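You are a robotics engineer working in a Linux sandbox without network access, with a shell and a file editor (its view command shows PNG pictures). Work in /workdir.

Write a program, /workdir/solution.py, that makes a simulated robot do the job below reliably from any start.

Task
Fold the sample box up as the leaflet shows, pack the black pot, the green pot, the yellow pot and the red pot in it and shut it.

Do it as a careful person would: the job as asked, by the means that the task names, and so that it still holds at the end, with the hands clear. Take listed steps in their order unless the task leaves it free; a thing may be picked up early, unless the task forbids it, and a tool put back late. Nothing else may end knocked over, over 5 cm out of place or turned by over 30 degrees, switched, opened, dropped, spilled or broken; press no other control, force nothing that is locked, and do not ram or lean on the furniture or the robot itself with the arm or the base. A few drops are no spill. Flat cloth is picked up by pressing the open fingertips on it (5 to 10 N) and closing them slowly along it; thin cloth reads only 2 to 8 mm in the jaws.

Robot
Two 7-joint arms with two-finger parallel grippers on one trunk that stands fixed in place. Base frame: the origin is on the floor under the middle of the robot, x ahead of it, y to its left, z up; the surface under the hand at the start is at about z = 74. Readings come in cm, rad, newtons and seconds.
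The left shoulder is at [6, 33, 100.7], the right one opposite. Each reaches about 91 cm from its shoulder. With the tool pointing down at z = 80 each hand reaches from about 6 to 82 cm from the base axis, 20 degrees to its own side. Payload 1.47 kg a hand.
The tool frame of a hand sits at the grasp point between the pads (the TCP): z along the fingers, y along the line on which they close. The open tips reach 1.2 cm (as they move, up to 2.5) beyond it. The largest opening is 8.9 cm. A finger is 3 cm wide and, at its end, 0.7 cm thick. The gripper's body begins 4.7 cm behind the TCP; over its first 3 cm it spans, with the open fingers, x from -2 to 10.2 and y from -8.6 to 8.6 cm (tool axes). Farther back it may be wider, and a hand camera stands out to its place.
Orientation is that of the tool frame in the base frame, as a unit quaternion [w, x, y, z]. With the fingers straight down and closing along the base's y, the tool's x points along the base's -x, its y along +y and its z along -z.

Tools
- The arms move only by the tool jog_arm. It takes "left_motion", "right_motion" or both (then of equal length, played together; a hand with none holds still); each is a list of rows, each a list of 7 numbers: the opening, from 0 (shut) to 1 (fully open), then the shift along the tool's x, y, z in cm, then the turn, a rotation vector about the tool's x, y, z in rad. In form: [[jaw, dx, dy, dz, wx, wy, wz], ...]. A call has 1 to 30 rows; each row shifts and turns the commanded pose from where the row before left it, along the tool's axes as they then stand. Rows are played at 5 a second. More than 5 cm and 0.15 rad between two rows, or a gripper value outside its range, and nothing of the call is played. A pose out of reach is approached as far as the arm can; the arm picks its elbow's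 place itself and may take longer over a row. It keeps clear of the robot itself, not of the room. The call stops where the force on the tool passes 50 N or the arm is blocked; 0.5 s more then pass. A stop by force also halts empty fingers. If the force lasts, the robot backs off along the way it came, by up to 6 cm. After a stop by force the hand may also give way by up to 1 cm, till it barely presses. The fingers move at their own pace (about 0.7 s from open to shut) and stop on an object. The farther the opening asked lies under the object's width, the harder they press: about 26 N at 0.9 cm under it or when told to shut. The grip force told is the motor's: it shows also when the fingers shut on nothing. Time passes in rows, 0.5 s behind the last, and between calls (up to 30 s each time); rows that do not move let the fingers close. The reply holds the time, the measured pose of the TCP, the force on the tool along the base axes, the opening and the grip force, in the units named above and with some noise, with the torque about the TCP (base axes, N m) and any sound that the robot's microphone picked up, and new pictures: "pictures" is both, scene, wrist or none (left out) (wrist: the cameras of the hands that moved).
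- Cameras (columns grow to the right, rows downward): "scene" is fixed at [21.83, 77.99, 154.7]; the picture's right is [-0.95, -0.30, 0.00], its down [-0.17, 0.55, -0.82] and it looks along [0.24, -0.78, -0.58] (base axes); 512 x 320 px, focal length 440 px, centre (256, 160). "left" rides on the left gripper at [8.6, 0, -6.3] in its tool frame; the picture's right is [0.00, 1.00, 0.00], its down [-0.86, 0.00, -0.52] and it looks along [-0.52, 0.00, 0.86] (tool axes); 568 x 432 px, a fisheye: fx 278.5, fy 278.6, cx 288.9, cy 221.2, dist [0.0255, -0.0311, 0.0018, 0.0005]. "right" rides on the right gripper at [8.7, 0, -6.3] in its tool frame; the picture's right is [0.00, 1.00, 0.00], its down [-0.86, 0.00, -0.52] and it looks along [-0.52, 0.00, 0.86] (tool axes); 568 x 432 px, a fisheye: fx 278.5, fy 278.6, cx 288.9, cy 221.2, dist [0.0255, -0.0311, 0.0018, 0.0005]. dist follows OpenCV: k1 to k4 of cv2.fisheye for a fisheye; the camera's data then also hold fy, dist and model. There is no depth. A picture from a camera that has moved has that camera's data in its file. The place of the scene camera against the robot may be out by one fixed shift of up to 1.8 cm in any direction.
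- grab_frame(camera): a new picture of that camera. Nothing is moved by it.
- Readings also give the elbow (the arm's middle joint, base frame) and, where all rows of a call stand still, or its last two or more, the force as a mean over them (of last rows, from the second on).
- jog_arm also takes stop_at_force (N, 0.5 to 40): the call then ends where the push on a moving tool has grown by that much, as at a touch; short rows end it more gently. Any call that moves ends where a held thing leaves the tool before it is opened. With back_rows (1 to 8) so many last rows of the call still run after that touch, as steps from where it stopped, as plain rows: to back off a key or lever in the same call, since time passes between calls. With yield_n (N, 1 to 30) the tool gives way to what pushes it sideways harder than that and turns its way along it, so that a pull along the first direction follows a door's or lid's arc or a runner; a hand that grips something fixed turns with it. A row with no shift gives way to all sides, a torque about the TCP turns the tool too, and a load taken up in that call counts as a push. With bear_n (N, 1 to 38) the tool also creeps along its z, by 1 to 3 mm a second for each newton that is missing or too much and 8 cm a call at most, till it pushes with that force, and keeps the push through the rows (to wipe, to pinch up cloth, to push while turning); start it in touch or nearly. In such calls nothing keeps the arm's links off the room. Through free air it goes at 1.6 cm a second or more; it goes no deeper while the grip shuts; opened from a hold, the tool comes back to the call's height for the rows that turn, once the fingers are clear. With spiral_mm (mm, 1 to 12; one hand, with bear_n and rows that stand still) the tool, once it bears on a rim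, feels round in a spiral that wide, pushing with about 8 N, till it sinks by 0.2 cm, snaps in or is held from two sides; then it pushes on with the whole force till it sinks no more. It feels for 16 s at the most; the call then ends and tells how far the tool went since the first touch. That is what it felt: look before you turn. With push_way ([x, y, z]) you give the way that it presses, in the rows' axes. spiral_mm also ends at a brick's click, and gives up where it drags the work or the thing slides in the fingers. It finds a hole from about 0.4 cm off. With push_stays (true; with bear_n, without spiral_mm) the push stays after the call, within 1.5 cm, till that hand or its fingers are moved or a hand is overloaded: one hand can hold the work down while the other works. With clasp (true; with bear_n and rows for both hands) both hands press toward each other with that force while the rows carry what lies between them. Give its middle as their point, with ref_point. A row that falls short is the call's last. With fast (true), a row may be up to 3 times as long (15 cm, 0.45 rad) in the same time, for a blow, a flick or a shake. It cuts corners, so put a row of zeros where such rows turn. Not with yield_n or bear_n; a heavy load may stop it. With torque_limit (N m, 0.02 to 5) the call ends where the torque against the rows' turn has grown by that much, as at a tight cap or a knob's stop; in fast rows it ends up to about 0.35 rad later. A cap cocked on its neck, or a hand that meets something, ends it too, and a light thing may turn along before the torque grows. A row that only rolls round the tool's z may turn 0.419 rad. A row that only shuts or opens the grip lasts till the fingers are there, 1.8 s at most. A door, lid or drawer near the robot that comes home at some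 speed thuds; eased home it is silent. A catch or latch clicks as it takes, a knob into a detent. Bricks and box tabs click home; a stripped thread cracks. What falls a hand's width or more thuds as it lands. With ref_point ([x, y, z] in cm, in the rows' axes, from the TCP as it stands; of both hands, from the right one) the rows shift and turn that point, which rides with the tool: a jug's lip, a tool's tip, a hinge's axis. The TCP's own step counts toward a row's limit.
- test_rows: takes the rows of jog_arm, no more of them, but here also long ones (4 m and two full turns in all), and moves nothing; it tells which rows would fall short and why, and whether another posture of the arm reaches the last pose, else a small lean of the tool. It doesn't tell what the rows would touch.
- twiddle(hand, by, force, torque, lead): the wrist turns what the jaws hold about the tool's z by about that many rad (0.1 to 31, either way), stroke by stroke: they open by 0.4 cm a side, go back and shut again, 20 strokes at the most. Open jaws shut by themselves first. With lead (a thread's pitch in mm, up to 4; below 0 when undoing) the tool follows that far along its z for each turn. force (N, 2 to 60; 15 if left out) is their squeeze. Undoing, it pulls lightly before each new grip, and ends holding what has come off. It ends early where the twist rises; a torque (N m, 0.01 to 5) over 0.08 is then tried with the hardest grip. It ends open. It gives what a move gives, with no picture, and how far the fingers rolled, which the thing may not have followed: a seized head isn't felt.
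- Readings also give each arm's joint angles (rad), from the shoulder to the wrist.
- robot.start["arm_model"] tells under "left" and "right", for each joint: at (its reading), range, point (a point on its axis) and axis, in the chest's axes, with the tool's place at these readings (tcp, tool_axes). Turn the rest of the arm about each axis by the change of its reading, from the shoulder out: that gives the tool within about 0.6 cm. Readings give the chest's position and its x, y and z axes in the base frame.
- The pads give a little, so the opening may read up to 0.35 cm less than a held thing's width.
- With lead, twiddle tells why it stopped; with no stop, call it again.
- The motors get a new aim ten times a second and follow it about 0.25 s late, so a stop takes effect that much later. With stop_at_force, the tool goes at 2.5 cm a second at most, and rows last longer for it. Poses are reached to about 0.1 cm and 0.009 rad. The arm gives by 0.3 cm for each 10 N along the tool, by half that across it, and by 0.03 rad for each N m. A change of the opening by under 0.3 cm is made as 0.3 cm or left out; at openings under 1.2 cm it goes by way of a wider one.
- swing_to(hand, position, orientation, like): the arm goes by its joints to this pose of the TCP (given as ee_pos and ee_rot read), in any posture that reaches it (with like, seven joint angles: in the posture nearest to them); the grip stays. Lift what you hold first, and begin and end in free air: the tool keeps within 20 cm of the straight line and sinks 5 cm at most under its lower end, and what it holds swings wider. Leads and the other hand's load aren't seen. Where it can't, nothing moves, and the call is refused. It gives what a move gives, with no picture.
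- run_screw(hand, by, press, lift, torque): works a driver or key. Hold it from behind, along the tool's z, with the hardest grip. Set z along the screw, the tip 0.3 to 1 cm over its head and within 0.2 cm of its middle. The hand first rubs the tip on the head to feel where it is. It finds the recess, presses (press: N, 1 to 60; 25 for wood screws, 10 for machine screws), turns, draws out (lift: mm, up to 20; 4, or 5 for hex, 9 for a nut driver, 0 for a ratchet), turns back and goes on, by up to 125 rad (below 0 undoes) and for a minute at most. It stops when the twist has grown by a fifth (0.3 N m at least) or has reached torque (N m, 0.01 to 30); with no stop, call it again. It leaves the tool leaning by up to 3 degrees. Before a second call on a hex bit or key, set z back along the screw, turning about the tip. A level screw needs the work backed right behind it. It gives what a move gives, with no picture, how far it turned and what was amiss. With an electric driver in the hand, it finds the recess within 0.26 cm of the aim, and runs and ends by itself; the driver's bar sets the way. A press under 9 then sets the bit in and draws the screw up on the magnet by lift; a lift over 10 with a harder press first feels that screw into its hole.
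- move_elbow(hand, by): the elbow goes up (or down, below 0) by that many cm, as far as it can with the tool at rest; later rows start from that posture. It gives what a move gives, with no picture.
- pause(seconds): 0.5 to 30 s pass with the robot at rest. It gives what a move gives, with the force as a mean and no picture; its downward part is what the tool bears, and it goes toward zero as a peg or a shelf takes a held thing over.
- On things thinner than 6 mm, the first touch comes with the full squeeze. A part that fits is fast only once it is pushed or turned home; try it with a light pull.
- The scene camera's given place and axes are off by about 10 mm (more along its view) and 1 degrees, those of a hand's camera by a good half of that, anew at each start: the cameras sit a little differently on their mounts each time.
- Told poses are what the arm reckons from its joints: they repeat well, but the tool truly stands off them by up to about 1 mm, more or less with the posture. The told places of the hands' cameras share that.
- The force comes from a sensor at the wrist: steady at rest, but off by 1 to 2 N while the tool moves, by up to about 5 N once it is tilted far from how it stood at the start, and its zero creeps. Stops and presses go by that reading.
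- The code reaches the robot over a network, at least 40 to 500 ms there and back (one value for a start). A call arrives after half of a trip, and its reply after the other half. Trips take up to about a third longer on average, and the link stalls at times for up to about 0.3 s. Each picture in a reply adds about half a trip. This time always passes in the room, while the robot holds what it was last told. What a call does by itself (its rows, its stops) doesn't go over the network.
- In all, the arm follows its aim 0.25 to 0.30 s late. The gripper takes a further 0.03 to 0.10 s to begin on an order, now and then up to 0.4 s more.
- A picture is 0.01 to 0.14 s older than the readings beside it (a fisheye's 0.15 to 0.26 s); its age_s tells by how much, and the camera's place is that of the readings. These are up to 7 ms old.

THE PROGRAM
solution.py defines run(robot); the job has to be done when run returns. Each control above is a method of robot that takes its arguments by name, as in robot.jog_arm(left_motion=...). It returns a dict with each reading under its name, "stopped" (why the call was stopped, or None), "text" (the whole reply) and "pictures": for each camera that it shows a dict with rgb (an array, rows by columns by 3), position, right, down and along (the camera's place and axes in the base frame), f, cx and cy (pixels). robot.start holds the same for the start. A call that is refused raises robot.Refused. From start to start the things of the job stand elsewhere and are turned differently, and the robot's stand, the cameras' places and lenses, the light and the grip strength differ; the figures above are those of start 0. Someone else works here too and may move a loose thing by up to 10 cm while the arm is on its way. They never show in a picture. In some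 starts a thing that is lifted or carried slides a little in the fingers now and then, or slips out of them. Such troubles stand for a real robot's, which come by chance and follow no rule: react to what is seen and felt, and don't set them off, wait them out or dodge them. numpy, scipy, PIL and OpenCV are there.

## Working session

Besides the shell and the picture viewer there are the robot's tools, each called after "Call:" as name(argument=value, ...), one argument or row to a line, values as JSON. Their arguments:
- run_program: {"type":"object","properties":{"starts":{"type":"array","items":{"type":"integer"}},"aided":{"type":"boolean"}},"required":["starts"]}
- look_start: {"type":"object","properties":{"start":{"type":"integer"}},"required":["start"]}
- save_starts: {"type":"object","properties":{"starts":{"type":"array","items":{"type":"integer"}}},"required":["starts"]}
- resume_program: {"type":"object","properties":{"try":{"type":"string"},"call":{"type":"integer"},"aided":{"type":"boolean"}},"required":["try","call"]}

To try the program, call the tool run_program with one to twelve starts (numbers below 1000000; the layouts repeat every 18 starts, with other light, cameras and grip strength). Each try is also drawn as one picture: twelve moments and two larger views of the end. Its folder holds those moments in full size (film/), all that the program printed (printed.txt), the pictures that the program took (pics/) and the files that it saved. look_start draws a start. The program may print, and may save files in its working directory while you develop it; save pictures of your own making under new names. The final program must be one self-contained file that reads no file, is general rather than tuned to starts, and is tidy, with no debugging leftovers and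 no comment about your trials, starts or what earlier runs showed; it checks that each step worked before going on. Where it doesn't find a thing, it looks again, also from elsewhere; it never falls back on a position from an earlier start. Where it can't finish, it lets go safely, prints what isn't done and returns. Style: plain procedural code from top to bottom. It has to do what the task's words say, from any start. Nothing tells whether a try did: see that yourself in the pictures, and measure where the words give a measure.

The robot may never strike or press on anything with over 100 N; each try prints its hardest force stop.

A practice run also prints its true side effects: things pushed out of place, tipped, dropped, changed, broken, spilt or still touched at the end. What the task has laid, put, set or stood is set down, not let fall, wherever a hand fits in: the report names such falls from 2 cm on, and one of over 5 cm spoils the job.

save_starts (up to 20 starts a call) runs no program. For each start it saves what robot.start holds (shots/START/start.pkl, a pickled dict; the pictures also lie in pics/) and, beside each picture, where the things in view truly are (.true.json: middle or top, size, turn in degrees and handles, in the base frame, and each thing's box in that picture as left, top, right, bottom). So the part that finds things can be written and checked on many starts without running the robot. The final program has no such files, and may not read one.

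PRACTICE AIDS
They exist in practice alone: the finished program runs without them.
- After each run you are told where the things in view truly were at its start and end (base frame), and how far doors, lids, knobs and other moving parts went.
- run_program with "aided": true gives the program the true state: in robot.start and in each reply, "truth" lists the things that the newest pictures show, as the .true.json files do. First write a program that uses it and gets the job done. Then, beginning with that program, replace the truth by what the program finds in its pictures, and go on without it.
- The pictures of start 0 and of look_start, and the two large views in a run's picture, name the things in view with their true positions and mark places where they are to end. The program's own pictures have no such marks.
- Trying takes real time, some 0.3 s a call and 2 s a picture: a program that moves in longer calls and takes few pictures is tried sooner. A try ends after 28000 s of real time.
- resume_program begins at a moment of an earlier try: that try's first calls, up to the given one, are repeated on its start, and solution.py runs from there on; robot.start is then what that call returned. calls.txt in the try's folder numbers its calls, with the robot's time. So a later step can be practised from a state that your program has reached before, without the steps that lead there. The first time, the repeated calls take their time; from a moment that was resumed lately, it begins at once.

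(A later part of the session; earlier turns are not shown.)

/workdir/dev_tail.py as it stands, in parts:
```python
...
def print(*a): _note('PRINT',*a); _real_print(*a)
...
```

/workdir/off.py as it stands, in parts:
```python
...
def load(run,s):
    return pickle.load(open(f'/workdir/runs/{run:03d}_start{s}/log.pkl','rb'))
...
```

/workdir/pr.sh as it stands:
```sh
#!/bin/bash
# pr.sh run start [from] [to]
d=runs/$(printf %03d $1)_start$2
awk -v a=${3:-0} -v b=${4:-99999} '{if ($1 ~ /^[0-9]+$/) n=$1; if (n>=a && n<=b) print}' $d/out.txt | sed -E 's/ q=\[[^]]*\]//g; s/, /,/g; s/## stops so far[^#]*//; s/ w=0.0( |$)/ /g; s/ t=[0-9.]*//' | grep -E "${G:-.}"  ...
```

Call:
run_program(
  starts=[1,5,17,3,13,11],
  aided=true,
)

```text
start 1: the program ran to its end; ended at 1000 s after 399 calls; force stops 0; side effects: none; picture: runs/047_start1/film.png
truly, at the start (base frame, cm): sample box middle [34.7, -13.6, 74.1], turned -6.0 degrees; black pot middle [54.8, -4.4, 75.2], turned -26.0 degrees; sample box inside top [34.8, -13.5, 74.3], turned -6.0 degrees; green pot middle [50.2, 19.9, 75.2], turned 35.0 degrees; yellow pot middle [55.1, 7.9, 75.2], turned -29.0 degrees; red pot middle [54.4, -12.2, 75.2], turned 117.0 degrees; sample box right front ear middle [44.3, -25.9, 74.1], turned to -0.0 degrees (shut 90.0, open 0.0); sample box right side middle [45.4, -14.7, 74.1], turned to -0.0 degrees (shut 90.0, open 0.0); sample box front wall middle [33.6, -24.8, 74.1], turned to -0.0 degrees (shut 90.0, open 0.0); sample box lid flap middle [38.0, 18.4, 74.1], turned to 0.0 degrees (shut 90.0, open 0.0); sample box wall top middle [33.3, -27.7, 74.1], turned to -0.0 degrees (shut 90.0, open 0.0); sample box inner wall middle [33.0, -30.5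, 74.1], turned to -0.0 degrees (shut 90.0, open 0.0); sample box right lid wing middle [46.6, 7.5, 74.1], turned to 0.0 degrees (shut 90.0, open 0.0); sample box lid middle [37.0, 8.2, 74.1], turned to 0.0 degrees (shut 90.0, open 0.0); sample box left lid wing middle [27.4, 9.5, 74.1], turned to 0.0 degrees (shut 90.0, open 0.0); sample box right back ear middle [46.5, -3.6, 74.1], turned to 0.0 degrees (shut 90.0, open 0.0)
truly, at the end (base frame, cm): sample box inside top [38.7, -1.4, 74.3], turned 0.0 degrees; sample box wall top middle [38.7, -10.0, 79.3], turned to 83.7 degrees (shut 90.0, open 0.0); sample box inner wall middle [38.7, -9.6, 76.8], turned to 95.5 degrees (shut 90.0, open 0.0); sample box front wall middle [38.7, -10.3, 76.7], turned to 89.5 degrees (shut 90.0, open 0.0); sample box lid flap middle [38.7, -9.2, 76.5], turned to 88.2 degrees (shut 90.0, open 0.0); sample box lid middle [38.7, -1.1, 78.9], turned to 92.0 degrees (shut 90.0, open 0.0); sample box left lid wing middle [31.1, -1.4, 76.9], turned to 92.6 degrees (shut 90.0, open 0.0); sample box left side middle [30.5, -1.6, 76.7], turned to 89.6 degrees (shut 90.0, open 0.0); sample box right lid wing middle [46.3, -1.4, 76.9], turned to 93.1 degrees (shut 90.0, open 0.0); sample box right side middle [46.9, -1.6, 76.7], turned to 89.5 degrees (shut 90.0, open 0.0); sample box back wall middle [38.7, 7.0, 76.7], turned to 90.3 degrees (shut 90.0, open 0.0); sample box leaflet middle [71.0, 1.9, 87.3], turned -91.0 degrees
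truly, parts that move: sample box right front ear turns from 90 (shut) to 0 (open) degrees: -0 at the start, -24.6 to 161.5 on the way, 89.6 at the end; sample box right side turns from 90 (shut) to 0 (open) degrees: -0 at the start, -0 to 145 on the way, 89.5 at the end; sample box front wall turns from 90 (shut) to 0 (open) degrees: -0 at the start, -0 to 90.5 on the way, 89.5 at the end; sample box lid flap turns from 90 (shut) to 0 (open) degrees: 0 at the start, 0 to 121.2 on the way, 88.2 at the end; sample box wall top turns from 90 (shut) to 0 (open) degrees: -0 at the start, -0 to 85.5 on the way, 83.7 at the end; sample box inner wall turns from 90 (shut) to 0 (open) degrees: -0 at the start, -0 to 132 on the way, 95.5 at the end; sample box right lid wing turns from 90 (shut) to 0 (open) degrees: 0 at the start, 0 to 161.4 on the way, 93.1 at the end; sample box lid turns from 90 (shut) to 0 (open) degrees: 0 at the start, -0.8 to 92 on the way, 92 at the end

start 5: the program ran to its end; ended at 764 s after 309 calls; force stops 0; side effects: none; picture: runs/047_start5/film.png
truly, at the start (base frame, cm): sample box middle [44.7, -10.9, 74.1], turned 10.0 degrees; black pot middle [58.7, -27.6, 75.2], turned -53.0 degrees; sample box inside top [44.7, -10.7, 74.3], turned 10.0 degrees; green pot middle [63.7, -5.5, 75.2], turned -119.0 degrees; yellow pot middle [67.7, -15.5, 75.2], turned -81.0 degrees; red pot middle [63.7, 9.7, 75.2], turned 36.0 degrees; sample box lid middle [40.8, 10.7, 74.1], turned to 0.0 degrees (shut 90.0, open 0.0); sample box right lid wing middle [50.2, 12.7, 74.1], turned to 0.0 degrees (shut 90.0, open 0.0); sample box lid flap middle [38.9, 20.7, 74.1], turned to 0.0 degrees (shut 90.0, open 0.0); sample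 box back wall middle [42.7, 0.1, 74.1], turned to -0.0 degrees (shut 90.0, open 0.0); sample box right back ear middle [53.2, 2.0, 74.1], turned to 0.0 degrees (shut 90.0, open 0.0); sample box left lid wing middle [31.2, 9.2, 74.1], turned to 0.0 degrees (shut 90.0, open 0.0); sample box left back ear middle [32.2, -1.8, 74.1], turned to 0.0 degrees (shut 90.0, open 0.0); sample box left front ear middle [36.2, -23.9, 74.1], turned to -0.0 degrees (shut 90.0, open 0.0); sample box wall top middle [47.3, -24.8, 74.1], turned to -0.0 degrees (shut 90.0, open 0.0); sample box front wall middle [46.7, -22.0, 74.1], turned to -0.0 degrees (shut 90.0, open 0.0)
truly, at the end (base frame, cm): sample box inside top [42.9, -5.8, 74.3], turned -1.0 degrees; sample box wall top middle [42.7, -14.3, 79.3], turned to 83.4 degrees (shut 90.0, open 0.0); sample box inner wall middle [42.7, -13.9, 76.8], turned to 95.7 degrees (shut 90.0, open 0.0); sample box front wall middle [42.7, -14.6, 76.7], turned to 89.5 degrees (shut 90.0, open 0.0); sample box lid flap middle [42.7, -13.5, 76.5], turned to 85.8 degrees (shut 90.0, open 0.0); sample box lid middle [42.9, -5.3, 78.9], turned to 94.1 degrees (shut 90.0, open 0.0); sample box left lid wing middle [35.3, -5.3, 76.9], turned to 92.9 degrees (shut 90.0, open 0.0); sample box left side middle [34.7, -5.7, 76.7], turned to 89.7 degrees (shut 90.0, open 0.0); sample box right lid wing middle [50.5, -5.7, 76.9], turned to 92.0 degrees (shut 90.0, open 0.0); sample box right side middle [51.1, -6.1, 76.7], turned to 89.6 degrees (shut 90.0, open 0.0); sample box back wall middle [43.1, 2.8, 76.7], turned to 88.1 degrees (shut 90.0, open 0.0)
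truly, parts that move: sample box lid turns from 90 (shut) to 0 (open) degrees: 0 at the start, -0.2 to 94.1 on the way, 94.1 at the end; sample box right lid wing turns from 90 (shut) to 0 (open) degrees: 0 at the start, 0 to 160.1 on the way, 92 at the end; sample box lid flap turns from 90 (shut) to 0 (open) degrees: 0 at the start, 0 to 121.5 on the way, 85.8 at the end; sample box back wall turns from 90 (shut) to 0 (open) degrees: -0 at the start, -1 to 90.5 on the way, 88.1 at the end; sample box right back ear turns from 90 (shut) to 0 (open) degrees: 0 at the start, -27.6 to 162.8 on the way, 90.7 at the end; sample box left lid wing turns from 90 (shut) to 0 (open) degrees: 0 at the start, -0.1 to 161.3 on the way, 92.9 at the end; sample box left back ear turns from 90 (shut) to 0 (open) degrees: 0 at the start, -25.3 to 164.2 on the way, 91.7 at the end; sample box left front ear turns from 90 (shut) to 0 (open) degrees: -0 at the start, -25.3 to 163.1 on the way, 89.6 at the end

start 17: the program ran to its end; ended at 875 s after 386 calls; force stops 1, the hardest at 50 N; side effects: none; picture: runs/047_start17/film.png
truly, at the start (base frame, cm): sample box middle [44.5, -11.1, 74.1], turned 153.0 degrees; black pot middle [51.6, 14.6, 75.2], turned -137.0 degrees; sample box inside top [44.4, -11.2, 74.3], turned 153.0 degrees; green pot middle [66.6, -2.3, 75.2], turned 9.0 degrees; yellow pot middle [47.0, 28.6, 75.2], turned 152.0 degrees; red pot middle [65.7, -13.6, 75.2], turned 30.0 degrees; sample box back wall middle [39.5, -21.1, 74.1], turned to -0.0 degrees (shut 90.0, open 0.0); sample box left back ear middle [49.1, -25.9, 74.1], turned to 0.0 degrees (shut 90.0, open 0.0); sample box left side middle [54.1, -15.9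, 74.1], turned to -0.0 degrees (shut 90.0, open 0.0); sample box right back ear middle [30.0, -16.3, 74.1], turned to 0.0 degrees (shut 90.0, open 0.0); sample box right side middle [34.9, -6.3, 74.1], turned to -0.0 degrees (shut 90.0, open 0.0); sample box lid middle [34.7, -30.7, 74.1], turned to 0.0 degrees (shut 90.0, open 0.0); sample box front wall middle [49.6, -1.0, 74.1], turned to -0.0 degrees (shut 90.0, open 0.0); sample box right front ear middle [40.0, 3.8, 74.1], turned to -0.0 degrees (shut 90.0, open 0.0); sample box left lid wing middle [43.2, -35.3, 74.1], turned to 0.0 degrees (shut 90.0, open 0.0); sample box inner wall middle [52.1, 4.1, 74.1], turned to -0.0 degrees (shut 90.0, open 0.0)
truly, at the end (base frame, cm): sample box inside top [37.9, 5.7, 74.3], turned -179.0 degrees; sample box wall top middle [37.7, 14.3, 79.3], turned to 84.3 degrees (shut 90.0, open 0.0); sample box inner wall middle [37.7, 13.9, 76.8], turned to 94.9 degrees (shut 90.0, open 0.0); sample box front wall middle [37.7, 14.6, 76.7], turned to 89.5 degrees (shut 90.0, open 0.0); sample box lid flap middle [37.7, 13.5, 76.6], turned to 87.8 degrees (shut 90.0, open 0.0); sample box lid middle [37.9, 5.4, 79.0], turned to 92.3 degrees (shut 90.0, open 0.0); sample box right lid wing middle [30.3, 5.5, 77.0], turned to 91.9 degrees (shut 90.0, open 0.0); sample box right side middle [29.7, 5.7, 76.7], turned to 89.4 degrees (shut 90.0, open 0.0); sample box left lid wing middle [45.5, 5.8, 77.0], turned to 92.9 degrees (shut 90.0, open 0.0); sample box left side middle [46.1, 6.1, 76.7], turned to 89.5 degrees (shut 90.0, open 0.0); sample box back wall middle [38.1, -2.8, 76.7], turned to 89.5 degrees (shut 90.0, open 0.0)
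truly, parts that move: sample box back wall turns from 90 (shut) to 0 (open) degrees: -0 at the start, -0.3 to 90.5 on the way, 89.5 at the end; sample box left back ear turns from 90 (shut) to 0 (open) degrees: 0 at the start, -26.3 to 162.5 on the way, 90.4 at the end; sample box left side turns from 90 (shut) to 0 (open) degrees: -0 at the start, -0 to 145.6 on the way, 89.5 at the end; sample box right back ear turns from 90 (shut) to 0 (open) degrees: 0 at the start, -21.2 to 159.7 on the way, 90 at the end; sample box right side turns from 90 (shut) to 0 (open) degrees: -0 at the start, -0.1 to 143.7 on the way, 89.4 at the end; sample box lid turns from 90 (shut) to 0 (open) degrees: 0 at the start, -1.1 to 92.3 on the way, 92.3 at the end; sample box front wall turns from 90 (shut) to 0 (open) degrees: -0 at the start, -0.2 to 90.6 on the way, 89.5 at the end; sample box right front ear turns from 90 (shut) to 0 (open) degrees: -0 at the start, -21.2 to 166.4 on the way, 89.6 at the end
fold_front: a move was stopped (stopped in row 8 (left hand): the held thing left the tool; the commanded pose is now the measured one)
fold_wing: a move was stopped (stopped in row 4 (right hand): the force on the tool passed its limit at 50 N (the readings are from after the stop); the commanded pose is now the measured one)
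pack_pot: a pose was out of reach

start 3: the program ran to its end; ended at 220 s after 101 calls; force stops 0; side effects: none; picture: runs/047_start3/film.png
truly, at the start (base frame, cm): sample box middle [35.7, -0.2, 74.1], turned -160.0 degrees; black pot middle [55.9, 1.4, 75.2], turned 150.0 degrees; sample box inside top [35.7, -0.4, 74.3], turned -160.0 degrees; green pot middle [58.6, 11.6, 75.2], turned -14.0 degrees; yellow pot middle [54.5, 21.3, 75.2], turned 19.0 degrees; red pot middle [58.2, -12.2, 75.2], turned 171.0 degrees; sample box lid middle [43.2, -20.8, 74.1], turned to 0.0 degrees (shut 90.0, open 0.0); sample box back wall middle [39.5, -10.8, 74.1], turned to -0.0 degrees (shut 90.0, open 0.0); sample box left lid wing middle [52.4, -17.8, 74.1], turned to 0.0 degrees (shut 90.0, open 0.0); sample box right lid wing middle [34.3, -24.5, 74.1], turned to 0.0 degrees (shut 90.0, open 0.0); sample box left back ear middle [49.6, -7.0, 74.1], turned to 0.0 degrees (shut 90.0, open 0.0); sample box lid flap middle [46.8, -30.4, 74.1], turned to 0.0 degrees (shut 90.0, open 0.0); sample box right back ear middle [29.5, -14.4, 74.1], turned to 0.0 degrees (shut 90.0, open 0.0); sample box left front ear middle [41.8, 14.0, 74.1], turned to -0.0 degrees (shut 90.0, open 0.0); sample box inner wall middle [29.8, 15.7, 74.1], turned to -0.0 degrees (shut 90.0, open 0.0); sample box wall top middle [30.8, 13.0, 74.1], turned to -0.0 degrees (shut 90.0, open 0.0)
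truly, at the end (base frame, cm): sample box middle [38.5, 5.8, 74.1], turned 180.0 degrees; black pot middle [55.9, 1.4, 75.2], turned 150.0 degrees; sample box inside top [38.5, 5.7, 74.3], turned 180.0 degrees; green pot middle [58.6, 11.6, 75.2], turned -14.0 degrees; yellow pot middle [54.5, 21.3, 75.2], turned 19.0 degrees; red pot middle [58.2, -12.2, 75.2], turned 171.0 degrees; sample box right front ear middle [28.0, 17.1, 75.2], turned to 0.0 degrees (shut 90.0, open 0.0); sample box right lid wing middle [28.7, -16.4, 74.2], turned to 0.1 degrees (shut 90.0, open 0.0); sample box front wall middle [38.5, 17.1, 74.2], turned to 0.0 degrees (shut 90.0, open 0.0); sample box lid middle [38.4, -16.1, 74.2], turned to -0.2 degrees (shut 90.0, open 0.0); sample box wall top middle [38.5, 20.0, 74.2], turned to -0.0 degrees (shut 90.0, open 0.0); sample box right back ear middle [27.9, -5.3, 75.2], turned to 0.2 degrees (shut 90.0, open 0.0); sample box right side middle [27.9, 5.9, 75.2], turned to 23.1 degrees (shut 90.0, open 0.0); sample box inner wall middle [38.5, 22.8, 74.2], turned to -0.0 degrees (shut 90.0, open 0.0); sample box back wall middle [38.4, -5.4, 74.2], turned to 0.1 degrees (shut 90.0, open 0.0); sample box left front ear middle [47.4, 17.0, 76.7], turned to -12.7 degrees (shut 90.0, open 0.0)
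truly, parts that move: sample box lid turns from 90 (shut) to 0 (open) degrees: 0 at the start, -0.2 to 0 on the way, -0.2 at the end; sample box back wall turns from 90 (shut) to 0 (open) degrees: -0 at the start, -0 to 0.2 on the way, 0.1 at the end; sample box left lid wing turns from 90 (shut) to 0 (open) degrees: 0 at the start, 0 to 0 on the way, 0 at the end; sample box right lid wing turns from 90 (shut) to 0 (open) degrees: 0 at the start, 0 to 0.1 on the way, 0.1 at the end; sample box left back ear turns from 90 (shut) to 0 (open) degrees: 0 at the start, -27.9 to 0.1 on the way, -12.8 at the end; sample box lid flap turns from 90 (shut) to 0 (open) degrees: 0 at the start, 0 to 0 on the way, 0 at the end; sample box right back ear turns from 90 (shut) to 0 (open) degrees: 0 at the start, 0 to 0.2 on the way, 0.2 at the end; sample box left front ear turns from 90 (shut) to 0 (open) degrees: -0 at the start, -27.9 to -0 on the way, -12.7 at the end
fold_side: a pose was out of reach
fold_side: a pose was out of reach
fold_side: a pose was out of reach
fold_side: a pose was out of reach
fold_side: a pose was out of reach
Not done: could not fold the near side

start 13: the program ran to its end; ended at 318 s after 145 calls; force stops 0; side effects: none; picture: runs/047_start13/film.png
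truly, at the start (base frame, cm): sample box middle [36.3, -13.9, 74.1], turned -162.0 degrees; black pot middle [43.8, 9.2, 75.2], turned 62.0 degrees; sample box inside top [36.4, -14.0, 74.3], turned -162.0 degrees; green pot middle [50.7, 16.6, 75.2], turned 127.0 degrees; yellow pot middle [57.4, -2.9, 75.2], turned -96.0 degrees; red pot middle [56.7, -14.2, 75.2], turned 106.0 degrees; sample box back wall middle [39.9, -24.5, 74.1], turned to -0.0 degrees (shut 90.0, open 0.0); sample box lid middle [43.3, -34.7, 74.1], turned to 0.0 degrees (shut 90.0, open 0.0); sample box left front ear middle [42.9, 0.2, 74.1], turned to -0.0 degrees (shut 90.0, open 0.0); sample box left back ear middle [50.0, -21.1, 74.1], turned to 0.0 degrees (shut 90.0, open 0.0); sample box left lid wing middle [52.6, -31.9, 74.1], turned to 0.0 degrees (shut 90.0, open 0.0); sample box right back ear middle [29.7, -27.8, 74.1], turned to 0.0 degrees (shut 90.0, open 0.0); sample box right lid wing middle [34.2, -38.0, 74.1], turned to 0.0 degrees (shut 90.0, open 0.0); sample box inner wall middle [31.0, 2.2, 74.1], turned to -0.0 degrees (shut 90.0, open 0.0); sample box left side middle [46.5, -10.5, 74.1], turned to -0.0 degrees (shut 90.0, open 0.0); sample box lid flap middle [46.5, -44.4, 74.1], turned to 0.0 degrees (shut 90.0, open 0.0)
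truly, at the end (base frame, cm): sample box middle [38.4, 5.9, 74.1], turned 180.0 degrees; black pot middle [52.0, 23.9, 75.2], turned 62.0 degrees; sample box inside top [38.4, 5.7, 74.3], turned 180.0 degrees; green pot middle [57.0, 17.9, 75.2], turned 127.0 degrees; yellow pot middle [57.4, -2.9, 75.2], turned -96.0 degrees; red pot middle [56.7, -14.2, 75.2], turned 106.0 degrees; sample box right front ear middle [27.9, 17.2, 75.1], turned to 0.2 degrees (shut 90.0, open 0.0); sample box right lid wing middle [28.6, -16.3, 74.2], turned to 0.1 degrees (shut 90.0, open 0.0); sample box front wall middle [38.4, 17.1, 74.2], turned to 0.1 degrees (shut 90.0, open 0.0); sample box lid middle [38.3, -16.0, 74.2], turned to -0.2 degrees (shut 90.0, open 0.0); sample box wall top middle [38.5, 20.0, 74.2], turned to -0.0 degrees (shut 90.0, open 0.0); sample box right back ear middle [27.8, -5.2, 75.1], turned to 0.2 degrees (shut 90.0, open 0.0); sample box right side middle [27.9, 5.9, 75.1], turned to 22.6 degrees (shut 90.0, open 0.0); sample box inner wall middle [38.5, 22.9, 74.2], turned to -0.0 degrees (shut 90.0, open 0.0); sample box back wall middle [38.3, -5.3, 74.2], turned to 0.2 degrees (shut 90.0, open 0.0); sample box left front ear middle [47.4, 17.0, 76.7], turned to -12.8 degrees (shut 90.0, open 0.0)
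truly, parts that move: sample box back wall turns from 90 (shut) to 0 (open) degrees: -0 at the start, -0.2 to 0.2 on the way, 0.2 at the end; sample box lid turns from 90 (shut) to 0 (open) degrees: 0 at the start, -0.2 to 0.1 on the way, -0.2 at the end; sample box left front ear turns from 90 (shut) to 0 (open) degrees: -0 at the start, -27.9 to -0 on the way, -12.8 at the end; sample box left back ear turns from 90 (shut) to 0 (open) degrees: 0 at the start, -27.9 to 0.1 on the way, -12.8 at the end; sample box left lid wing turns from 90 (shut) to 0 (open) degrees: 0 at the start, 0 to 0 on the way, 0 at the end; sample box right back ear turns from 90 (shut) to 0 (open) degrees: 0 at the start, 0 to 0.2 on the way, 0.2 at the end; sample box right lid wing turns from 90 (shut) to 0 (open) degrees: 0 at the start, 0 to 0.1 on the way, 0.1 at the end; sample box inner wall turns from 90 (shut) to 0 (open) degrees: -0 at the start, -0 to -0 on the way, -0 at the end
fold_side: a pose was out of reach
fold_side: a pose was out of reach
fold_side: a pose was out of reach
fold_side: a pose was out of reach
fold_side: a pose was out of reach
Not done: could not fold the near side

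start 11: the program ran to its end; ended at 917 s after 350 calls; force stops 0; side effects: none; picture: runs/047_start11/film.png
truly, at the start (base frame, cm): sample box middle [42.7, -3.5, 74.1], turned 27.0 degrees; black pot middle [63.3, -2.4, 75.2], turned 151.0 degrees; sample box inside top [42.6, -3.3, 74.3], turned 27.0 degrees; green pot middle [56.6, 14.0, 75.2], turned 57.0 degrees; yellow pot middle [59.6, 5.0, 75.2], turned 19.0 degrees; red pot middle [56.8, -26.5, 75.2], turned -71.0 degrees; sample box right lid wing middle [41.3, 20.8, 74.1], turned to 0.0 degrees (shut 90.0, open 0.0); sample box right back ear middle [47.2, 11.3, 74.1], turned to 0.0 degrees (shut 90.0, open 0.0); sample box left front ear middle [38.2, -18.3, 74.1], turned to -0.0 degrees (shut 90.0, open 0.0); sample box inner wall middle [50.3, -18.6, 74.1], turned to -0.0 degrees (shut 90.0, open 0.0); sample box wall top middle [49.0, -16.1, 74.1], turned to -0.0 degrees (shut 90.0, open 0.0); sample box front wall middle [47.7, -13.5, 74.1], turned to -0.0 degrees (shut 90.0, open 0.0); sample box lid middle [32.8, 16.1, 74.1], turned to 0.0 degrees (shut 90.0, open 0.0); sample box back wall middle [37.6, 6.6, 74.1], turned to -0.0 degrees (shut 90.0, open 0.0); sample box right side middle [52.2, 1.4, 74.1], turned to -0.0 degrees (shut 90.0, open 0.0); sample box lid flap middle [28.2, 25.3, 74.1], turned to 0.0 degrees (shut 90.0, open 0.0)
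truly, at the end (base frame, cm): sample box middle [37.9, -5.7, 74.1], turned 0.0 degrees; sample box inside top [37.9, -5.6, 74.3], turned 0.0 degrees; sample box wall top middle [37.9, -14.1, 79.3], turned to 83.7 degrees (shut 90.0, open 0.0); sample box inner wall middle [37.9, -13.7, 76.8], turned to 95.4 degrees (shut 90.0, open 0.0); sample box front wall middle [37.9, -14.4, 76.7], turned to 89.5 degrees (shut 90.0, open 0.0); sample box lid flap middle [37.9, -13.3, 76.5], turned to 85.5 degrees (shut 90.0, open 0.0); sample box lid middle [37.9, -5.0, 78.9], turned to 94.4 degrees (shut 90.0, open 0.0); sample box left lid wing middle [30.3, -5.2, 76.9], turned to 93.3 degrees (shut 90.0, open 0.0); sample box left side middle [29.8, -5.7, 76.7], turned to 89.7 degrees (shut 90.0, open 0.0); sample box right lid wing middle [45.5, -5.3, 76.9], turned to 93.3 degrees (shut 90.0, open 0.0); sample box right side middle [46.1, -5.8, 76.7], turned to 89.6 degrees (shut 90.0, open 0.0); sample box back wall middle [38.0, 3.0, 76.7], turned to 87.9 degrees (shut 90.0, open 0.0)
truly, parts that move: sample box right lid wing turns from 90 (shut) to 0 (open) degrees: 0 at the start, 0 to 161.4 on the way, 93.3 at the end; sample box right back ear turns from 90 (shut) to 0 (open) degrees: 0 at the start, -24.2 to 162.3 on the way, 91 at the end; sample box left front ear turns from 90 (shut) to 0 (open) degrees: -0 at the start, -24 to 162.9 on the way, 89.6 at the end; sample box inner wall turns from 90 (shut) to 0 (open) degrees: -0 at the start, -0 to 131.5 on the way, 95.4 at the end; sample box wall top turns from 90 (shut) to 0 (open) degrees: -0 at the start, -0 to 85.8 on the way, 83.7 at the end; sample box front wall turns from 90 (shut) to 0 (open) degrees: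 -0 at the start, -0.2 to 90.6 on the way, 89.5 at the end; sample box lid turns from 90 (shut) to 0 (open) degrees: 0 at the start, -0.8 to 94.4 on the way, 94.4 at the end; sample box back wall turns from 90 (shut) to 0 (open) degrees: -0 at the start, -0.6 to 90.5 on the way, 87.9 at the end
put_aside: the yellow pot was not caught
fold_wing: a pose was out of reach
```

```bash
cd /workdir; grep -n "out of reach" runs/047_start3/out.txt | head -4 | cut -c1-520; echo; grep -n -B3 "PRINT" runs/047_start17/out.txt | cut -c1-470; echo;  grep -n -B2 "PRINT" runs/047_start11/out.txt | cut -c1-470; echo; grep -c "out of reach" runs/047_start*/out.txt; grep -h "out of reach" runs/047_start{1,5,11,17}/out.txt | sed -E 's/\|.*##//' | cut -c1-250
```

```text
68:62 t=149.3 fold_panel.push_up.move | l tip=[-15.12, -5.38, 2.93] e=[-4.8, -0.6, -0.6] F=[0.2, -0.5, -0.3] w=0.0 q=[-2.0, 0.4, 2.7, 3.1, 0.0, 0.2, 0.7] ## left hand out of reach, approached as far as the arm can: row 5 (row 5: the arm would meet the robot's body; short by 0.7 cm and 0.035 rad)
69:PRINT fold_side: a pose was out of reach
78:70 t=164.6 hold_down.come_down.move | l tip=[-15.34, -5.96, 3.28] e=[0.0, -0.1, 0.3] F=[-0.1, -0.7, 0.0] w=0.0 q=[-2.1, 0.5, 2.8, 3.1, 0.2, 0.3, 0.5] | r tip=[5.63, 1.72, 1.9] e=[0.1, -0.1, -0.0] F=[-0.0, -0.4, 0.6] w=0.0 q=[0.0, 0.5, 0.6, 2.1, 0.1, 0.6, 0.5] ## left hand out of reach, approached as far as the arm can: row 15 (row 15: the arm would meet the robot's body; short by 0.3 cm and 0.0 rad)
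79:PRINT fold_side: a pose was out of reach

170-157 t=396.3 fold_front.roll_front.move | l tip=[3.99, -10.15, 5.85] e=[0.0, 0.0, 0.1] F=[0.7, -1.1, 1.5] w=7.44 q=[-1.3, 1.7, 1.6, 2.3, -1.1, 1.4, 0.9]
171-158 t=398.7 fold_front.roll_front.move | l tip=[3.99, -7.1, 4.93] e=[0.0, -0.0, 0.2] F=[0.0, -2.2, 2.5] w=4.36 q=[-1.2, 1.7, 1.6, 2.3, -1.2, 1.3, 1.0]
172-159 t=401.3 fold_front.roll_front.move | l tip=[4.01, -7.21, 3.66] e=[0.0, 0.0, 0.3] F=[0.3, -1.2, 1.0] w=4.0 q=[-1.2, 1.7, 1.6, 2.3, -1.2, 1.3, 1.0] STOP stopped in row 8 (left hand): the held thing left the tool; the commanded pose is now the measured one
173:PRINT fold_front: a move was stopped (stopped in row 8 (left hand): the held thing left the tool; the commanded pose is now the measured one)
--
214-198 t=480.9 lift_edge.feel_edge.move | r tip=[-12.0, 22.98, 0.13] e=[0.1, 0.1, 0.1] F=[-1.0, -0.9, 5.7] w=0.0 q=[0.2, -0.3, 0.6, 3.0, 0.4, 0.4, 0.4]
215-199 t=482.9 lift_edge.feel_edge.move | r tip=[-14.18, 22.91, -0.12] e=[0.0, 0.1, -0.1] F=[0.0, 0.0, 0.5] w=0.0 q=[0.3, -0.3, 0.6, 3.1, 0.5, 0.4, 0.4]
216-200 t=484.1 lift_edge.feel_edge.move | r tip=[-13.56, 22.96, -0.16] e=[-0.6, -0.1, -0.2] F=[-0.2, -0.1, 0.2] w=0.0 q=[0.3, -0.3, 0.6, 3.0, 0.5, 0.4, 0.4] STOP stopped in row 4 (right hand): the force on the tool passed its limit at 50 N (the readings are from after the
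217:PRINT fold_wing: a move was stopped (stopped in row 4 (right hand): the force on the tool passed its limit at 50 N (the readings are from after the stop); the commanded pose is now the measured one)
--
361-335 t=774.8 pack_pot.pick_pot.move | r tip=[27.91, 19.57, 1.11] e=[-0.1, 0.0, 0.0] F=[-0.5, 0.3, 0.5] w=6.04 q=[2.4, -1.2, -1.9, 1.9, -1.7, 0.9, 1.0]
362-336 t=776.6 pack_pot.pick_pot.move | r tip=[28.03, 19.52, 0.84] e=[-0.1, 0.0, 0.0] F=[-0.5, -0.3, 1.3] w=3.92 q=[2.4, -1.2, -1.9, 1.9, -1.7, 0.9, 1.0]
363-337 t=779.9 pack_pot.carry.move | r tip=[28.04, -2.13, 4.09] e=[13.6, -0.9, -2.9] F=[-0.6, 0.3, 0.5] w=3.92 q=[3.1, -1.6, -1.5, 1.4, -2.0, 1.5, 1.3] ## right hand out of reach, approached as far as the arm can: row 13 (row 13: joint 1 at its end (1 is at the shoulder); short by 1.0 cm and 0.017 rad)
364:PRINT pack_pot: a pose was out of reach

45-41 t=84.9 put_aside.pick_pot.move | l tip=[18.92, -0.0, 0.97] e=[-0.2, 0.2, -0.1] F=[0.4, 0.1, 0.4] w=6.0 q=[0.1, 0.6, 0.4, 1.9, -0.7, 0.5, 1.0]
46-42 t=87.0 put_aside.pick_pot.move | l tip=[19.0, -0.05, 0.6] e=[-0.2, 0.2, -0.1] F=[0.4, 0.0, 0.5] w=2.91 q=[0.1, 0.6, 0.4, 1.9, -0.7, 0.5, 1.0]
47:PRINT put_aside: the yellow pot was not caught
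--
200-187 t=514.7 fold_panel.lift_edge.move | l tip=[-13.9, 22.96, 2.79] e=[0.1, -0.0, -0.1] F=[0.0, -0.4, 0.4] w=0.0 q=[0.2, -0.5, 0.7, 3.0, 0.6, 0.6, 0.3]
201-188 t=517.8 fold_panel.push_up.move | l tip=[-13.97, 25.97, 2.9] e=[-4.3, -0.5, 0.0] F=[0.3, -0.6, 1.1] w=0.0 q=[1.1, -1.0, -1.2, 3.2, -1.1, 0.8, 1.0] ## left hand out of reach, approached as far as the arm can: row 3 (row 3: the arm would meet the robot's body; short by 0.5 cm and 0.035 rad)
202:PRINT fold_wing: a pose was out of reach

runs/047_start1/out.txt:0
runs/047_start11/out.txt:2
runs/047_start13/out.txt:10
runs/047_start17/out.txt:5
runs/047_start3/out.txt:10
runs/047_start5/out.txt:0
188 t=517.8 fold_panel.push_up.move  left hand out of reach, approached as far as the arm can: row 3 (row 3: the arm would meet the robot's body; short by 0.5 cm and 0.035 rad)
PRINT fold_wing: a pose was out of reach
337 t=779.9 pack_pot.carry.move  right hand out of reach, approached as far as the arm can: row 13 (row 13: joint 1 at its end (1 is at the shoulder); short by 1.0 cm and 0.017 rad)
PRINT pack_pot: a pose was out of reach
343 t=789.0 attempt.let_go.set_down  right hand out of reach, approached as far as the arm can: row 4 (row 4: joint 1 at its end (1 is at the shoulder); short by 1.0 cm and 0.0 rad)
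345 t=791.6 pack_pots.attempt.let_go  right hand out of reach, approached as far as the arm can: row 2 (row 2: joint 1 at its end (1 is at the shoulder); short by 0.7 cm and 0.0 rad)
347 t=793.3 look_for_pots.go_to_lookouts.travel  right hand out of reach, approached as far as the arm can: row 1 (row 1: joint 1 at its end (1 is at the shoulder); short by 2.0 cm and 0.0 rad)
```

```bash
cd /workdir; cat > t12.py <<'E'
import pickle,sys,numpy as np
L=pickle.load(open(f'/workdir/runs/{int(sys.argv[1]):03d}_start{sys.argv[2]}/log.pkl','rb'))
import re
pat=sys.argv[3]; a,b=(int(x) for x in sys.argv[4:6]) if len(sys.argv)>4 else (0,9999)
def sw(h,r):
    s=np.array([6,33 if h=='left' else -33,100.7]); e=np.array(r[h+'_elbow'])-s; w=np.array(r[h+'_ee_pos'])+[0,0,24.7]-s; w/=np.linalg.norm(w)
    up=np.array([0,0,1.])-w*w[2]; up/=np.linalg.norm(up); side=np.cross(up,w)*(1 if h=='left' else -1)
    return int(np.degrees(np.arctan2(e@side,e@up)))
for l in L:
    if l['name']!='grab_frame' and re.search(pat,l['tag']) and a<=l['n']<=b:
        r=l['r']; print(l['n'],l['tag'][-28:],*[f"| {h[0]} {np.round(r[h+'_ee_pos']).astype(int).tolist()} sw={sw(h,r)} q={np.round(r[h+'_joint angles'],1).tolist()}".replace(', ',',') for h in ('left','right')])
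E
python t12.py 47 3 . 1 63 | awk 'NR%2==0' ; echo; python t12.py 47 17 lookouts | awk 'NR%2==0'
```

```text
2 survey.swing | l [40,26,106] sw=-9 q=[-0.1,-0.5,0.3,2.2,0.1,1.4,1.1] | r [40,-26,106] sw=-8 q=[-0.1,-0.5,0.3,2.2,0.1,1.4,1.1]
6 survey.survey_views.travel | l [43,15,98] sw=-9 q=[0.1,-0.5,0.4,2.6,-0.1,0.6,0.5] | r [43,-16,98] sw=-7 q=[0.2,-0.5,0.3,2.6,-0.1,0.6,0.5]
10 survey.feel_table | l [35,3,77] sw=8 q=[0.2,0.2,0.5,2.4,-0.3,0.5,1.4] | r [43,-16,98] sw=-8 q=[0.2,-0.5,0.3,2.6,-0.1,0.6,0.5]
12 survey.survey_views.travel | l [36,16,89] sw=-9 q=[0.1,-0.4,0.5,2.6,0.2,0.9,1.2] | r [36,-17,89] sw=-8 q=[0.1,-0.4,0.4,2.6,0.2,0.9,1.1]
18 r_pots.go_to_lookouts.travel | l [39,12,95] sw=-15 q=[0.1,-0.5,0.7,2.6,-0.1,0.7,1.1] | r [49,-16,95] sw=-1 q=[0.3,-0.3,0.1,2.5,0.0,0.4,-0.0]
22 hold_down.come_down.move | l [48,4,79] sw=16 q=[0.0,0.5,0.6,2.1,-0.4,0.7,1.2] | r [33,-2,78] sw=0 q=[0.8,0.1,-0.0,2.5,0.6,0.4,-1.7]
24 hold_down.press.move | l [48,4,79] sw=16 q=[0.0,0.5,0.6,2.1,-0.4,0.7,1.2] | r [33,-3,77] sw=0 q=[0.8,0.2,0.0,2.6,0.7,0.4,-1.7]
26 lift_edge.feel_edge.move | l [48,4,77] sw=17 q=[0.0,0.5,0.6,2.1,-0.4,0.7,1.3] | r [33,-3,77] sw=0 q=[0.8,0.2,0.0,2.6,0.7,0.4,-1.7]
28 lift_edge.feel_edge.move | l [49,5,77] sw=17 q=[0.0,0.5,0.5,2.1,-0.5,0.7,1.3] | r [33,-3,77] sw=0 q=[0.8,0.2,0.0,2.6,0.7,0.4,-1.7]
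30 fold_panel.lift_edge.move | l [48,4,80] sw=14 q=[0.0,0.4,0.6,2.1,-0.4,0.7,1.2] | r [33,-3,77] sw=0 q=[0.8,0.2,0.0,2.6,0.7,0.4,-1.7]
32 fold_panel.push_up.move | l [43,10,80] sw=13 q=[-0.6,0.2,1.0,2.6,0.0,0.2,0.8] | r [33,-3,77] sw=0 q=[0.8,0.2,0.0,2.6,0.7,0.4,-1.7]
34 fold_inward.fold_panel.wait | l [40,8,78] sw=20 q=[-0.6,0.3,1.1,2.5,0.1,0.3,0.7] | r [33,-3,77] sw=0 q=[0.8,0.2,0.0,2.6,0.7,0.4,-1.7]
36 look.go_to_lookouts.travel | l [27,7,95] sw=17 q=[-1.6,0.6,2.7,2.6,-0.5,1.1,1.7] | r [37,-21,95] sw=-5 q=[0.2,-0.6,0.2,2.7,0.1,0.9,-0.1]
42 attempt.slide_box.travel | l [39,12,95] sw=16 q=[-1.8,0.5,2.6,2.5,-0.8,1.0,1.6] | r [42,-25,100] sw=-2 q=[0.1,-0.5,0.1,2.4,0.1,1.0,-0.2]
44 slide_box.come_down.move | l [43,3,79] sw=-21 q=[-1.6,-0.5,2.3,2.2,0.5,0.7,-0.9] | r [42,-25,100] sw=-2 q=[0.1,-0.5,0.1,2.4,0.1,1.0,-0.2]
46 attempt.slide_box.move | l [46,6,79] sw=-19 q=[-1.8,-0.5,2.4,2.2,0.5,0.7,-1.3] | r [36,-20,100] sw=-11 q=[0.1,-0.7,0.3,2.6,0.1,1.1,0.3]
48 r_pots.go_to_lookouts.travel | l [45,16,95] sw=14 q=[-2.1,0.4,2.6,2.6,-0.7,0.7,1.0] | r [45,-14,95] sw=-10 q=[-0.0,-0.4,0.5,2.6,-0.0,0.5,0.5]
52 hold_down.come_down.move | l [25,6,79] sw=3 q=[-1.6,0.1,2.5,2.7,-0.1,0.5,1.1] | r [44,3,78] sw=20 q=[0.1,0.5,0.5,2.1,0.3,0.6,0.4]
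54 hold_down.press.move | l [25,6,79] sw=3 q=[-1.6,0.1,2.5,2.7,-0.1,0.5,1.1] | r [43,3,77] sw=21 q=[0.1,0.5,0.5,2.1,0.3,0.5,0.4]
56 lift_edge.feel_edge.move | l [25,6,77] sw=0 q=[-1.5,0.0,2.5,2.8,-0.0,0.4,1.0] | r [43,3,77] sw=21 q=[0.1,0.5,0.6,2.1,0.3,0.5,0.4]
58 lift_edge.feel_edge.move | l [24,6,76] sw=0 q=[-1.5,0.0,2.5,2.8,-0.0,0.4,1.0] | r [43,3,77] sw=21 q=[0.1,0.5,0.6,2.1,0.3,0.5,0.4]
60 fold_panel.lift_edge.move | l [26,6,80] sw=5 q=[-1.5,0.1,2.5,2.7,-0.2,0.5,1.1] | r [44,3,77] sw=21 q=[0.1,0.5,0.5,2.1,0.3,0.5,0.4]
62 fold_panel.push_up.move | l [23,12,79] sw=8 q=[-2.0,0.4,2.7,3.1,0.0,0.2,0.7] | r [44,3,77] sw=20 q=[0.1,0.5,0.5,2.1,0.3,0.5,0.4]

19 r_pots.go_to_lookouts.travel | l [55,-5,95] sw=8 q=[0.2,0.3,0.5,1.9,-0.4,0.6,0.5] | r [42,-32,95] sw=-6 q=[-0.1,-0.7,0.2,2.8,-0.2,0.6,0.7]
39 r_pots.go_to_lookouts.travel | l [55,-5,95] sw=8 q=[0.2,0.3,0.5,1.9,-0.4,0.6,0.5] | r [42,-32,95] sw=-6 q=[-0.1,-0.7,0.3,2.8,-0.1,0.6,0.7]
60 look.go_to_lookouts.travel | l [44,0,96] sw=0 q=[-0.2,-0.0,0.9,2.1,-0.1,0.8,0.3] | r [30,-26,95] sw=-9 q=[0.1,-1.0,0.2,2.8,0.1,1.1,0.7]
66 r_pots.go_to_lookouts.travel | l [56,6,95] sw=6 q=[-0.4,0.1,0.9,2.2,-0.2,0.5,0.2] | r [33,-39,95] sw=2 q=[-0.1,-1.1,0.0,3.0,-0.1,0.9,0.4]
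96 look.go_to_lookouts.travel | l [32,16,95] sw=19 q=[-2.0,0.7,2.7,2.7,-0.5,1.1,1.0] | r [32,-14,95] sw=-21 q=[0.1,-0.7,0.6,2.7,0.3,1.0,0.4]
136 look.go_to_lookouts.travel | l [32,16,96] sw=71 q=[-1.2,1.3,2.2,2.6,-1.0,1.7,1.5] | r [32,-14,96] sw=-28 q=[-0.1,-0.8,0.7,2.6,0.4,1.0,0.3]
190 look.go_to_lookouts.travel | l [32,16,95] sw=69 q=[-1.2,1.3,2.2,2.6,-1.0,1.6,1.5] | r [32,-14,95] sw=-18 q=[0.2,-0.7,0.5,2.7,0.3,1.0,0.4]
221 look.go_to_lookouts.travel | l [32,16,96] sw=64 q=[-1.2,1.2,2.3,2.6,-1.0,1.6,1.5] | r [32,-14,95] sw=35 q=[1.5,-0.8,-0.7,2.6,-0.7,1.2,1.2]
257 look.go_to_lookouts.travel | l [32,16,96] sw=59 q=[-1.3,1.1,2.3,2.6,-0.9,1.5,1.4] | r [32,-14,95] sw=28 q=[1.4,-0.8,-0.6,2.6,-0.6,1.1,1.1]
278 r_pots.go_to_lookouts.travel | l [45,16,95] sw=53 q=[-1.3,1.0,2.1,2.5,-1.3,1.2,1.4] | r [45,-14,100] sw=35 q=[1.6,-0.7,-0.9,2.4,-1.0,1.1,1.2]
312 r_pots.go_to_lookouts.travel | l [45,16,95] sw=62 q=[-1.2,1.1,2.0,2.5,-1.4,1.4,1.4] | r [45,-14,100] sw=54 q=[1.9,-1.0,-1.0,2.4,-1.2,1.3,1.3]
347 r_pots.go_to_lookouts.travel | l [35,26,101] sw=77 q=[-1.4,1.4,2.4,2.5,-1.0,1.8,1.2] | r [65,8,88] sw=83 q=[3.1,-1.4,-1.6,1.3,-1.8,1.5,1.3]
364 r_pots.go_to_lookouts.travel | l [45,16,95] sw=74 q=[-1.1,1.3,2.1,2.5,-1.4,1.6,1.4] | r [45,-14,100] sw=78 q=[2.1,-1.3,-1.0,2.3,-1.4,1.7,1.4]
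384 look.go_to_lookouts.travel | l [32,16,95] sw=69 q=[-1.2,1.3,2.2,2.6,-1.0,1.6,1.5] | r [33,-14,100] sw=61 q=[2.0,-1.1,-0.8,2.5,-0.9,1.6,1.4]
```

```bash
cd /workdir; for s in 1 5 11 17; do echo == $s; G="shut_lid|lock_front" W=175 ./pr.sh 47 $s 120 | grep -E "shut_lid.move|shut_lid \||heard|on_lid" | sed 's/attempt\.//' | tail -7;  tail -1 runs/047_start$s/out.txt | cut -c1-200; done; G="feel_edge" W=150 ./pr.sh 47 17 | cut -d'|' -f1,2 | sed 's/lift_edge.feel_edge.move//' | head -30
```

```text
== 1
226 lock_front.press.move | l tip=[-5.18,-8.3,5.42] e=[0.5,-0.4,1.6] F=[-0.4,2.2,26.2] ## heard: click,click
392 shut_lid.move | l tip=[0.05,-4.41,5.72] e=[0.1,-0.1,0.1] F=[0.5,0.1,2.4] 
393 shut_lid.move | l tip=[0.09,-4.34,10.72] e=[0.1,-0.0,0.1] F=[0.2,0.9,0.7] 
395 work.shut_lid | l tip=[0.11,-4.42,5.3] e=[0.1,-0.2,0.5] F=[-0.2,0.9,2.0] STOP stopped in row 24 (left hand): the force on the tool changed by as much as was asked;
396 shut_lid.move | l tip=[0.02,-4.4,13.36] e=[-0.1,0.0,0.1] F=[-0.1,0.6,0.5] 
   FIT [38.78, -1.57, 0.07] 363 0.96 fw=90 wt=90 iw=90 bw=91 lid=89 flap=90 ns=89 nw=93 nfe=92 nbe=89 fs=89 fw=93 ffe=91 fbe=85 0.7s 
== 5
141 lock_front.press.move | l tip=[-5.04,-8.19,5.46] e=[0.6,-0.3,1.6] F=[-0.0,1.7,25.0] ## heard: click,click
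302 shut_lid.move | l tip=[0.05,-4.22,5.49] e=[0.0,0.1,-0.1] F=[-0.8,-0.3,1.8] 
303 shut_lid.move | l tip=[-0.01,-4.22,10.46] e=[-0.0,0.1,-0.1] F=[-1.0,-0.1,0.4] 
305 work.shut_lid | l tip=[0.05,-4.25,5.33] e=[0.0,-0.0,0.5] F=[-0.8,-0.1,1.4] STOP stopped in row 24 (left hand): the force on the tool changed by as much as was aske
306 shut_lid.move | l tip=[0.04,-4.14,13.35] e=[0.0,0.1,0.0] F=[-1.1,0.1,0.6] 
   FIT [42.93, -5.9, -1.52] 375 0.96 fw=88 wt=90 iw=90 bw=89 lid=90 flap=90 ns=89 nw=93 nfe=91 nbe=91 fs=89 fw=92 ffe=89 fbe=93 0.5s 
== 11
166 lock_front.press.move | l tip=[-5.35,-8.41,5.48] e=[0.4,-0.6,1.9] F=[1.1,0.6,26.7] ## heard: click,click
343 shut_lid.move | l tip=[-0.06,-4.32,5.72] e=[-0.1,-0.0,0.1] F=[0.3,-0.4,2.6] 
344 shut_lid.move | l tip=[-0.07,-4.28,10.69] e=[-0.1,0.0,0.1] F=[0.5,-0.5,1.0] 
346 work.shut_lid | l tip=[-0.04,-4.38,5.34] e=[-0.0,-0.1,0.5] F=[1.0,-0.7,2.0] STOP stopped in row 24 (left hand): the force on the tool changed by as much as was ask
347 shut_lid.move | l tip=[-0.02,-4.28,13.31] e=[0.0,0.1,-0.0] F=[0.4,-0.6,0.9] 
   FIT [37.97, -5.74, -0.39] 352 0.88 fw=89 wt=90 iw=90 bw=88 lid=90 flap=90 ns=89 nw=94 nfe=92 nbe=85 fs=89 fw=94 ffe=90 fbe=85 0.6s 
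== 17
183 lock_front.press.move | r tip=[-5.13,-8.19,5.27] e=[0.5,0.4,1.4] F=[-0.6,0.9,24.3] ## heard: click,click
379 shut_lid.move | r tip=[0.1,-4.3,5.72] e=[0.1,0.0,0.1] F=[-0.2,-0.1,1.9] 
380 shut_lid.move | r tip=[0.04,-4.26,10.74] e=[0.1,-0.0,0.1] F=[-0.1,-0.0,0.4] 
382 work.shut_lid | r tip=[0.04,-4.42,5.44] e=[0.0,0.2,0.6] F=[-0.4,0.2,1.4] STOP stopped in row 24 (right hand): the force on the tool changed by as much as was asked
383 shut_lid.move | r tip=[0.07,-4.36,13.44] e=[0.0,-0.1,0.0] F=[-0.3,0.4,0.5] 
   FIT [38.09, 5.87, 1.24] 397 0.97 fw=92 wt=90 iw=90 bw=89 lid=86 flap=90 ns=88 nw=91 nfe=102 nbe=91 fs=89 fw=93 ffe=90 fbe=89 0.5s 
50  | l tip=[-13.12,-0.03,0.27] e=[0.1,-0.1,0.3] F=[0.6,-1.5,7.0] 
51  | l tip=[-15.41,0.09,0.01] e=[-0.1,-0.1,-0.1] F=[-0.0,-0.1,-0.1] 
52  | l tip=[-14.69,0.06,0.03] e=[-0.6,0.2,-0.2] F=[-11.2,-1.5,4.3] 
84  | l tip=[13.12,-0.09,0.21] e=[0.1,0.0,0.3] F=[-0.2,-0.7,5.7] 
85  | l tip=[15.33,-0.04,-0.09] e=[-0.0,0.0,-0.1] F=[0.4,-0.1,0.5] 
86  | l tip=[14.7,-0.0,0.11] e=[0.6,0.1,0.3] F=[11.0,1.6,0.3] 
87  | l tip=[15.31,0.02,-0.1] e=[-0.0,-0.0,-0.0] F=[-0.8,1.3,2.3] 
88  | l tip=[14.69,-0.16,-0.09] e=[0.6,0.2,0.2] F=[10.5,0.3,0.9] 
146  | l tip=[-0.1,-19.22,0.28] e=[0.0,-0.0,0.2] F=[0.5,-0.7,2.5] 
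147  | l tip=[-0.1,-21.4,0.21] e=[-0.1,-0.0,0.1] F=[-0.2,-0.3,0.0] 
148  | l tip=[-0.05,-20.96,0.13] e=[0.0,0.7,-0.0] F=[-2.8,-17.0,1.4] 
198  | r tip=[-12.0,22.98,0.13] e=[0.1,0.1,0.1] F=[-1.0,-0.9,5.7] 
199  | r tip=[-14.18,22.91,-0.12] e=[0.0,0.1,-0.1] F=[0.0,0.0,0.5] 
200  | r tip=[-13.56,22.96,-0.16] e=[-0.6,-0.1,-0.2] F=[-0.2,-0.1,0.2] STOP stopped in row 4 (right hand): the force on the to
211  | r tip=[-12.05,23.02,0.13] e=[0.1,0.1,0.1] F=[-0.4,-0.8,3.8] 
212  | r tip=[-14.21,22.92,-0.07] e=[-0.0,0.1,-0.0] F=[-0.1,-0.1,0.3] 
213  | r tip=[-13.54,22.97,-0.09] e=[-0.5,-0.1,-0.1] F=[-13.5,-1.1,3.8] 
229  | r tip=[11.93,23.02,0.31] e=[0.0,0.1,0.3] F=[-1.9,0.8,7.7] 
230  | r tip=[14.18,22.95,0.11] e=[-0.0,0.1,-0.0] F=[-0.4,0.2,0.5] 
231  | r tip=[13.39,23.01,0.12] e=[0.5,-0.0,0.1] F=[9.3,-0.8,0.6] 
247  | r tip=[-0.16,34.43,0.13] e=[-0.0,0.0,0.1] F=[-2.9,0.9,8.0] 
248  | r tip=[-0.06,36.57,-0.14] e=[-0.1,0.0,-0.1] F=[-0.1,0.2,0.6] 
249  | r tip=[0.0,35.78,-0.13] e=[-0.0,-0.4,-0.1] F=[-1.5,8.6,3.6] 
```

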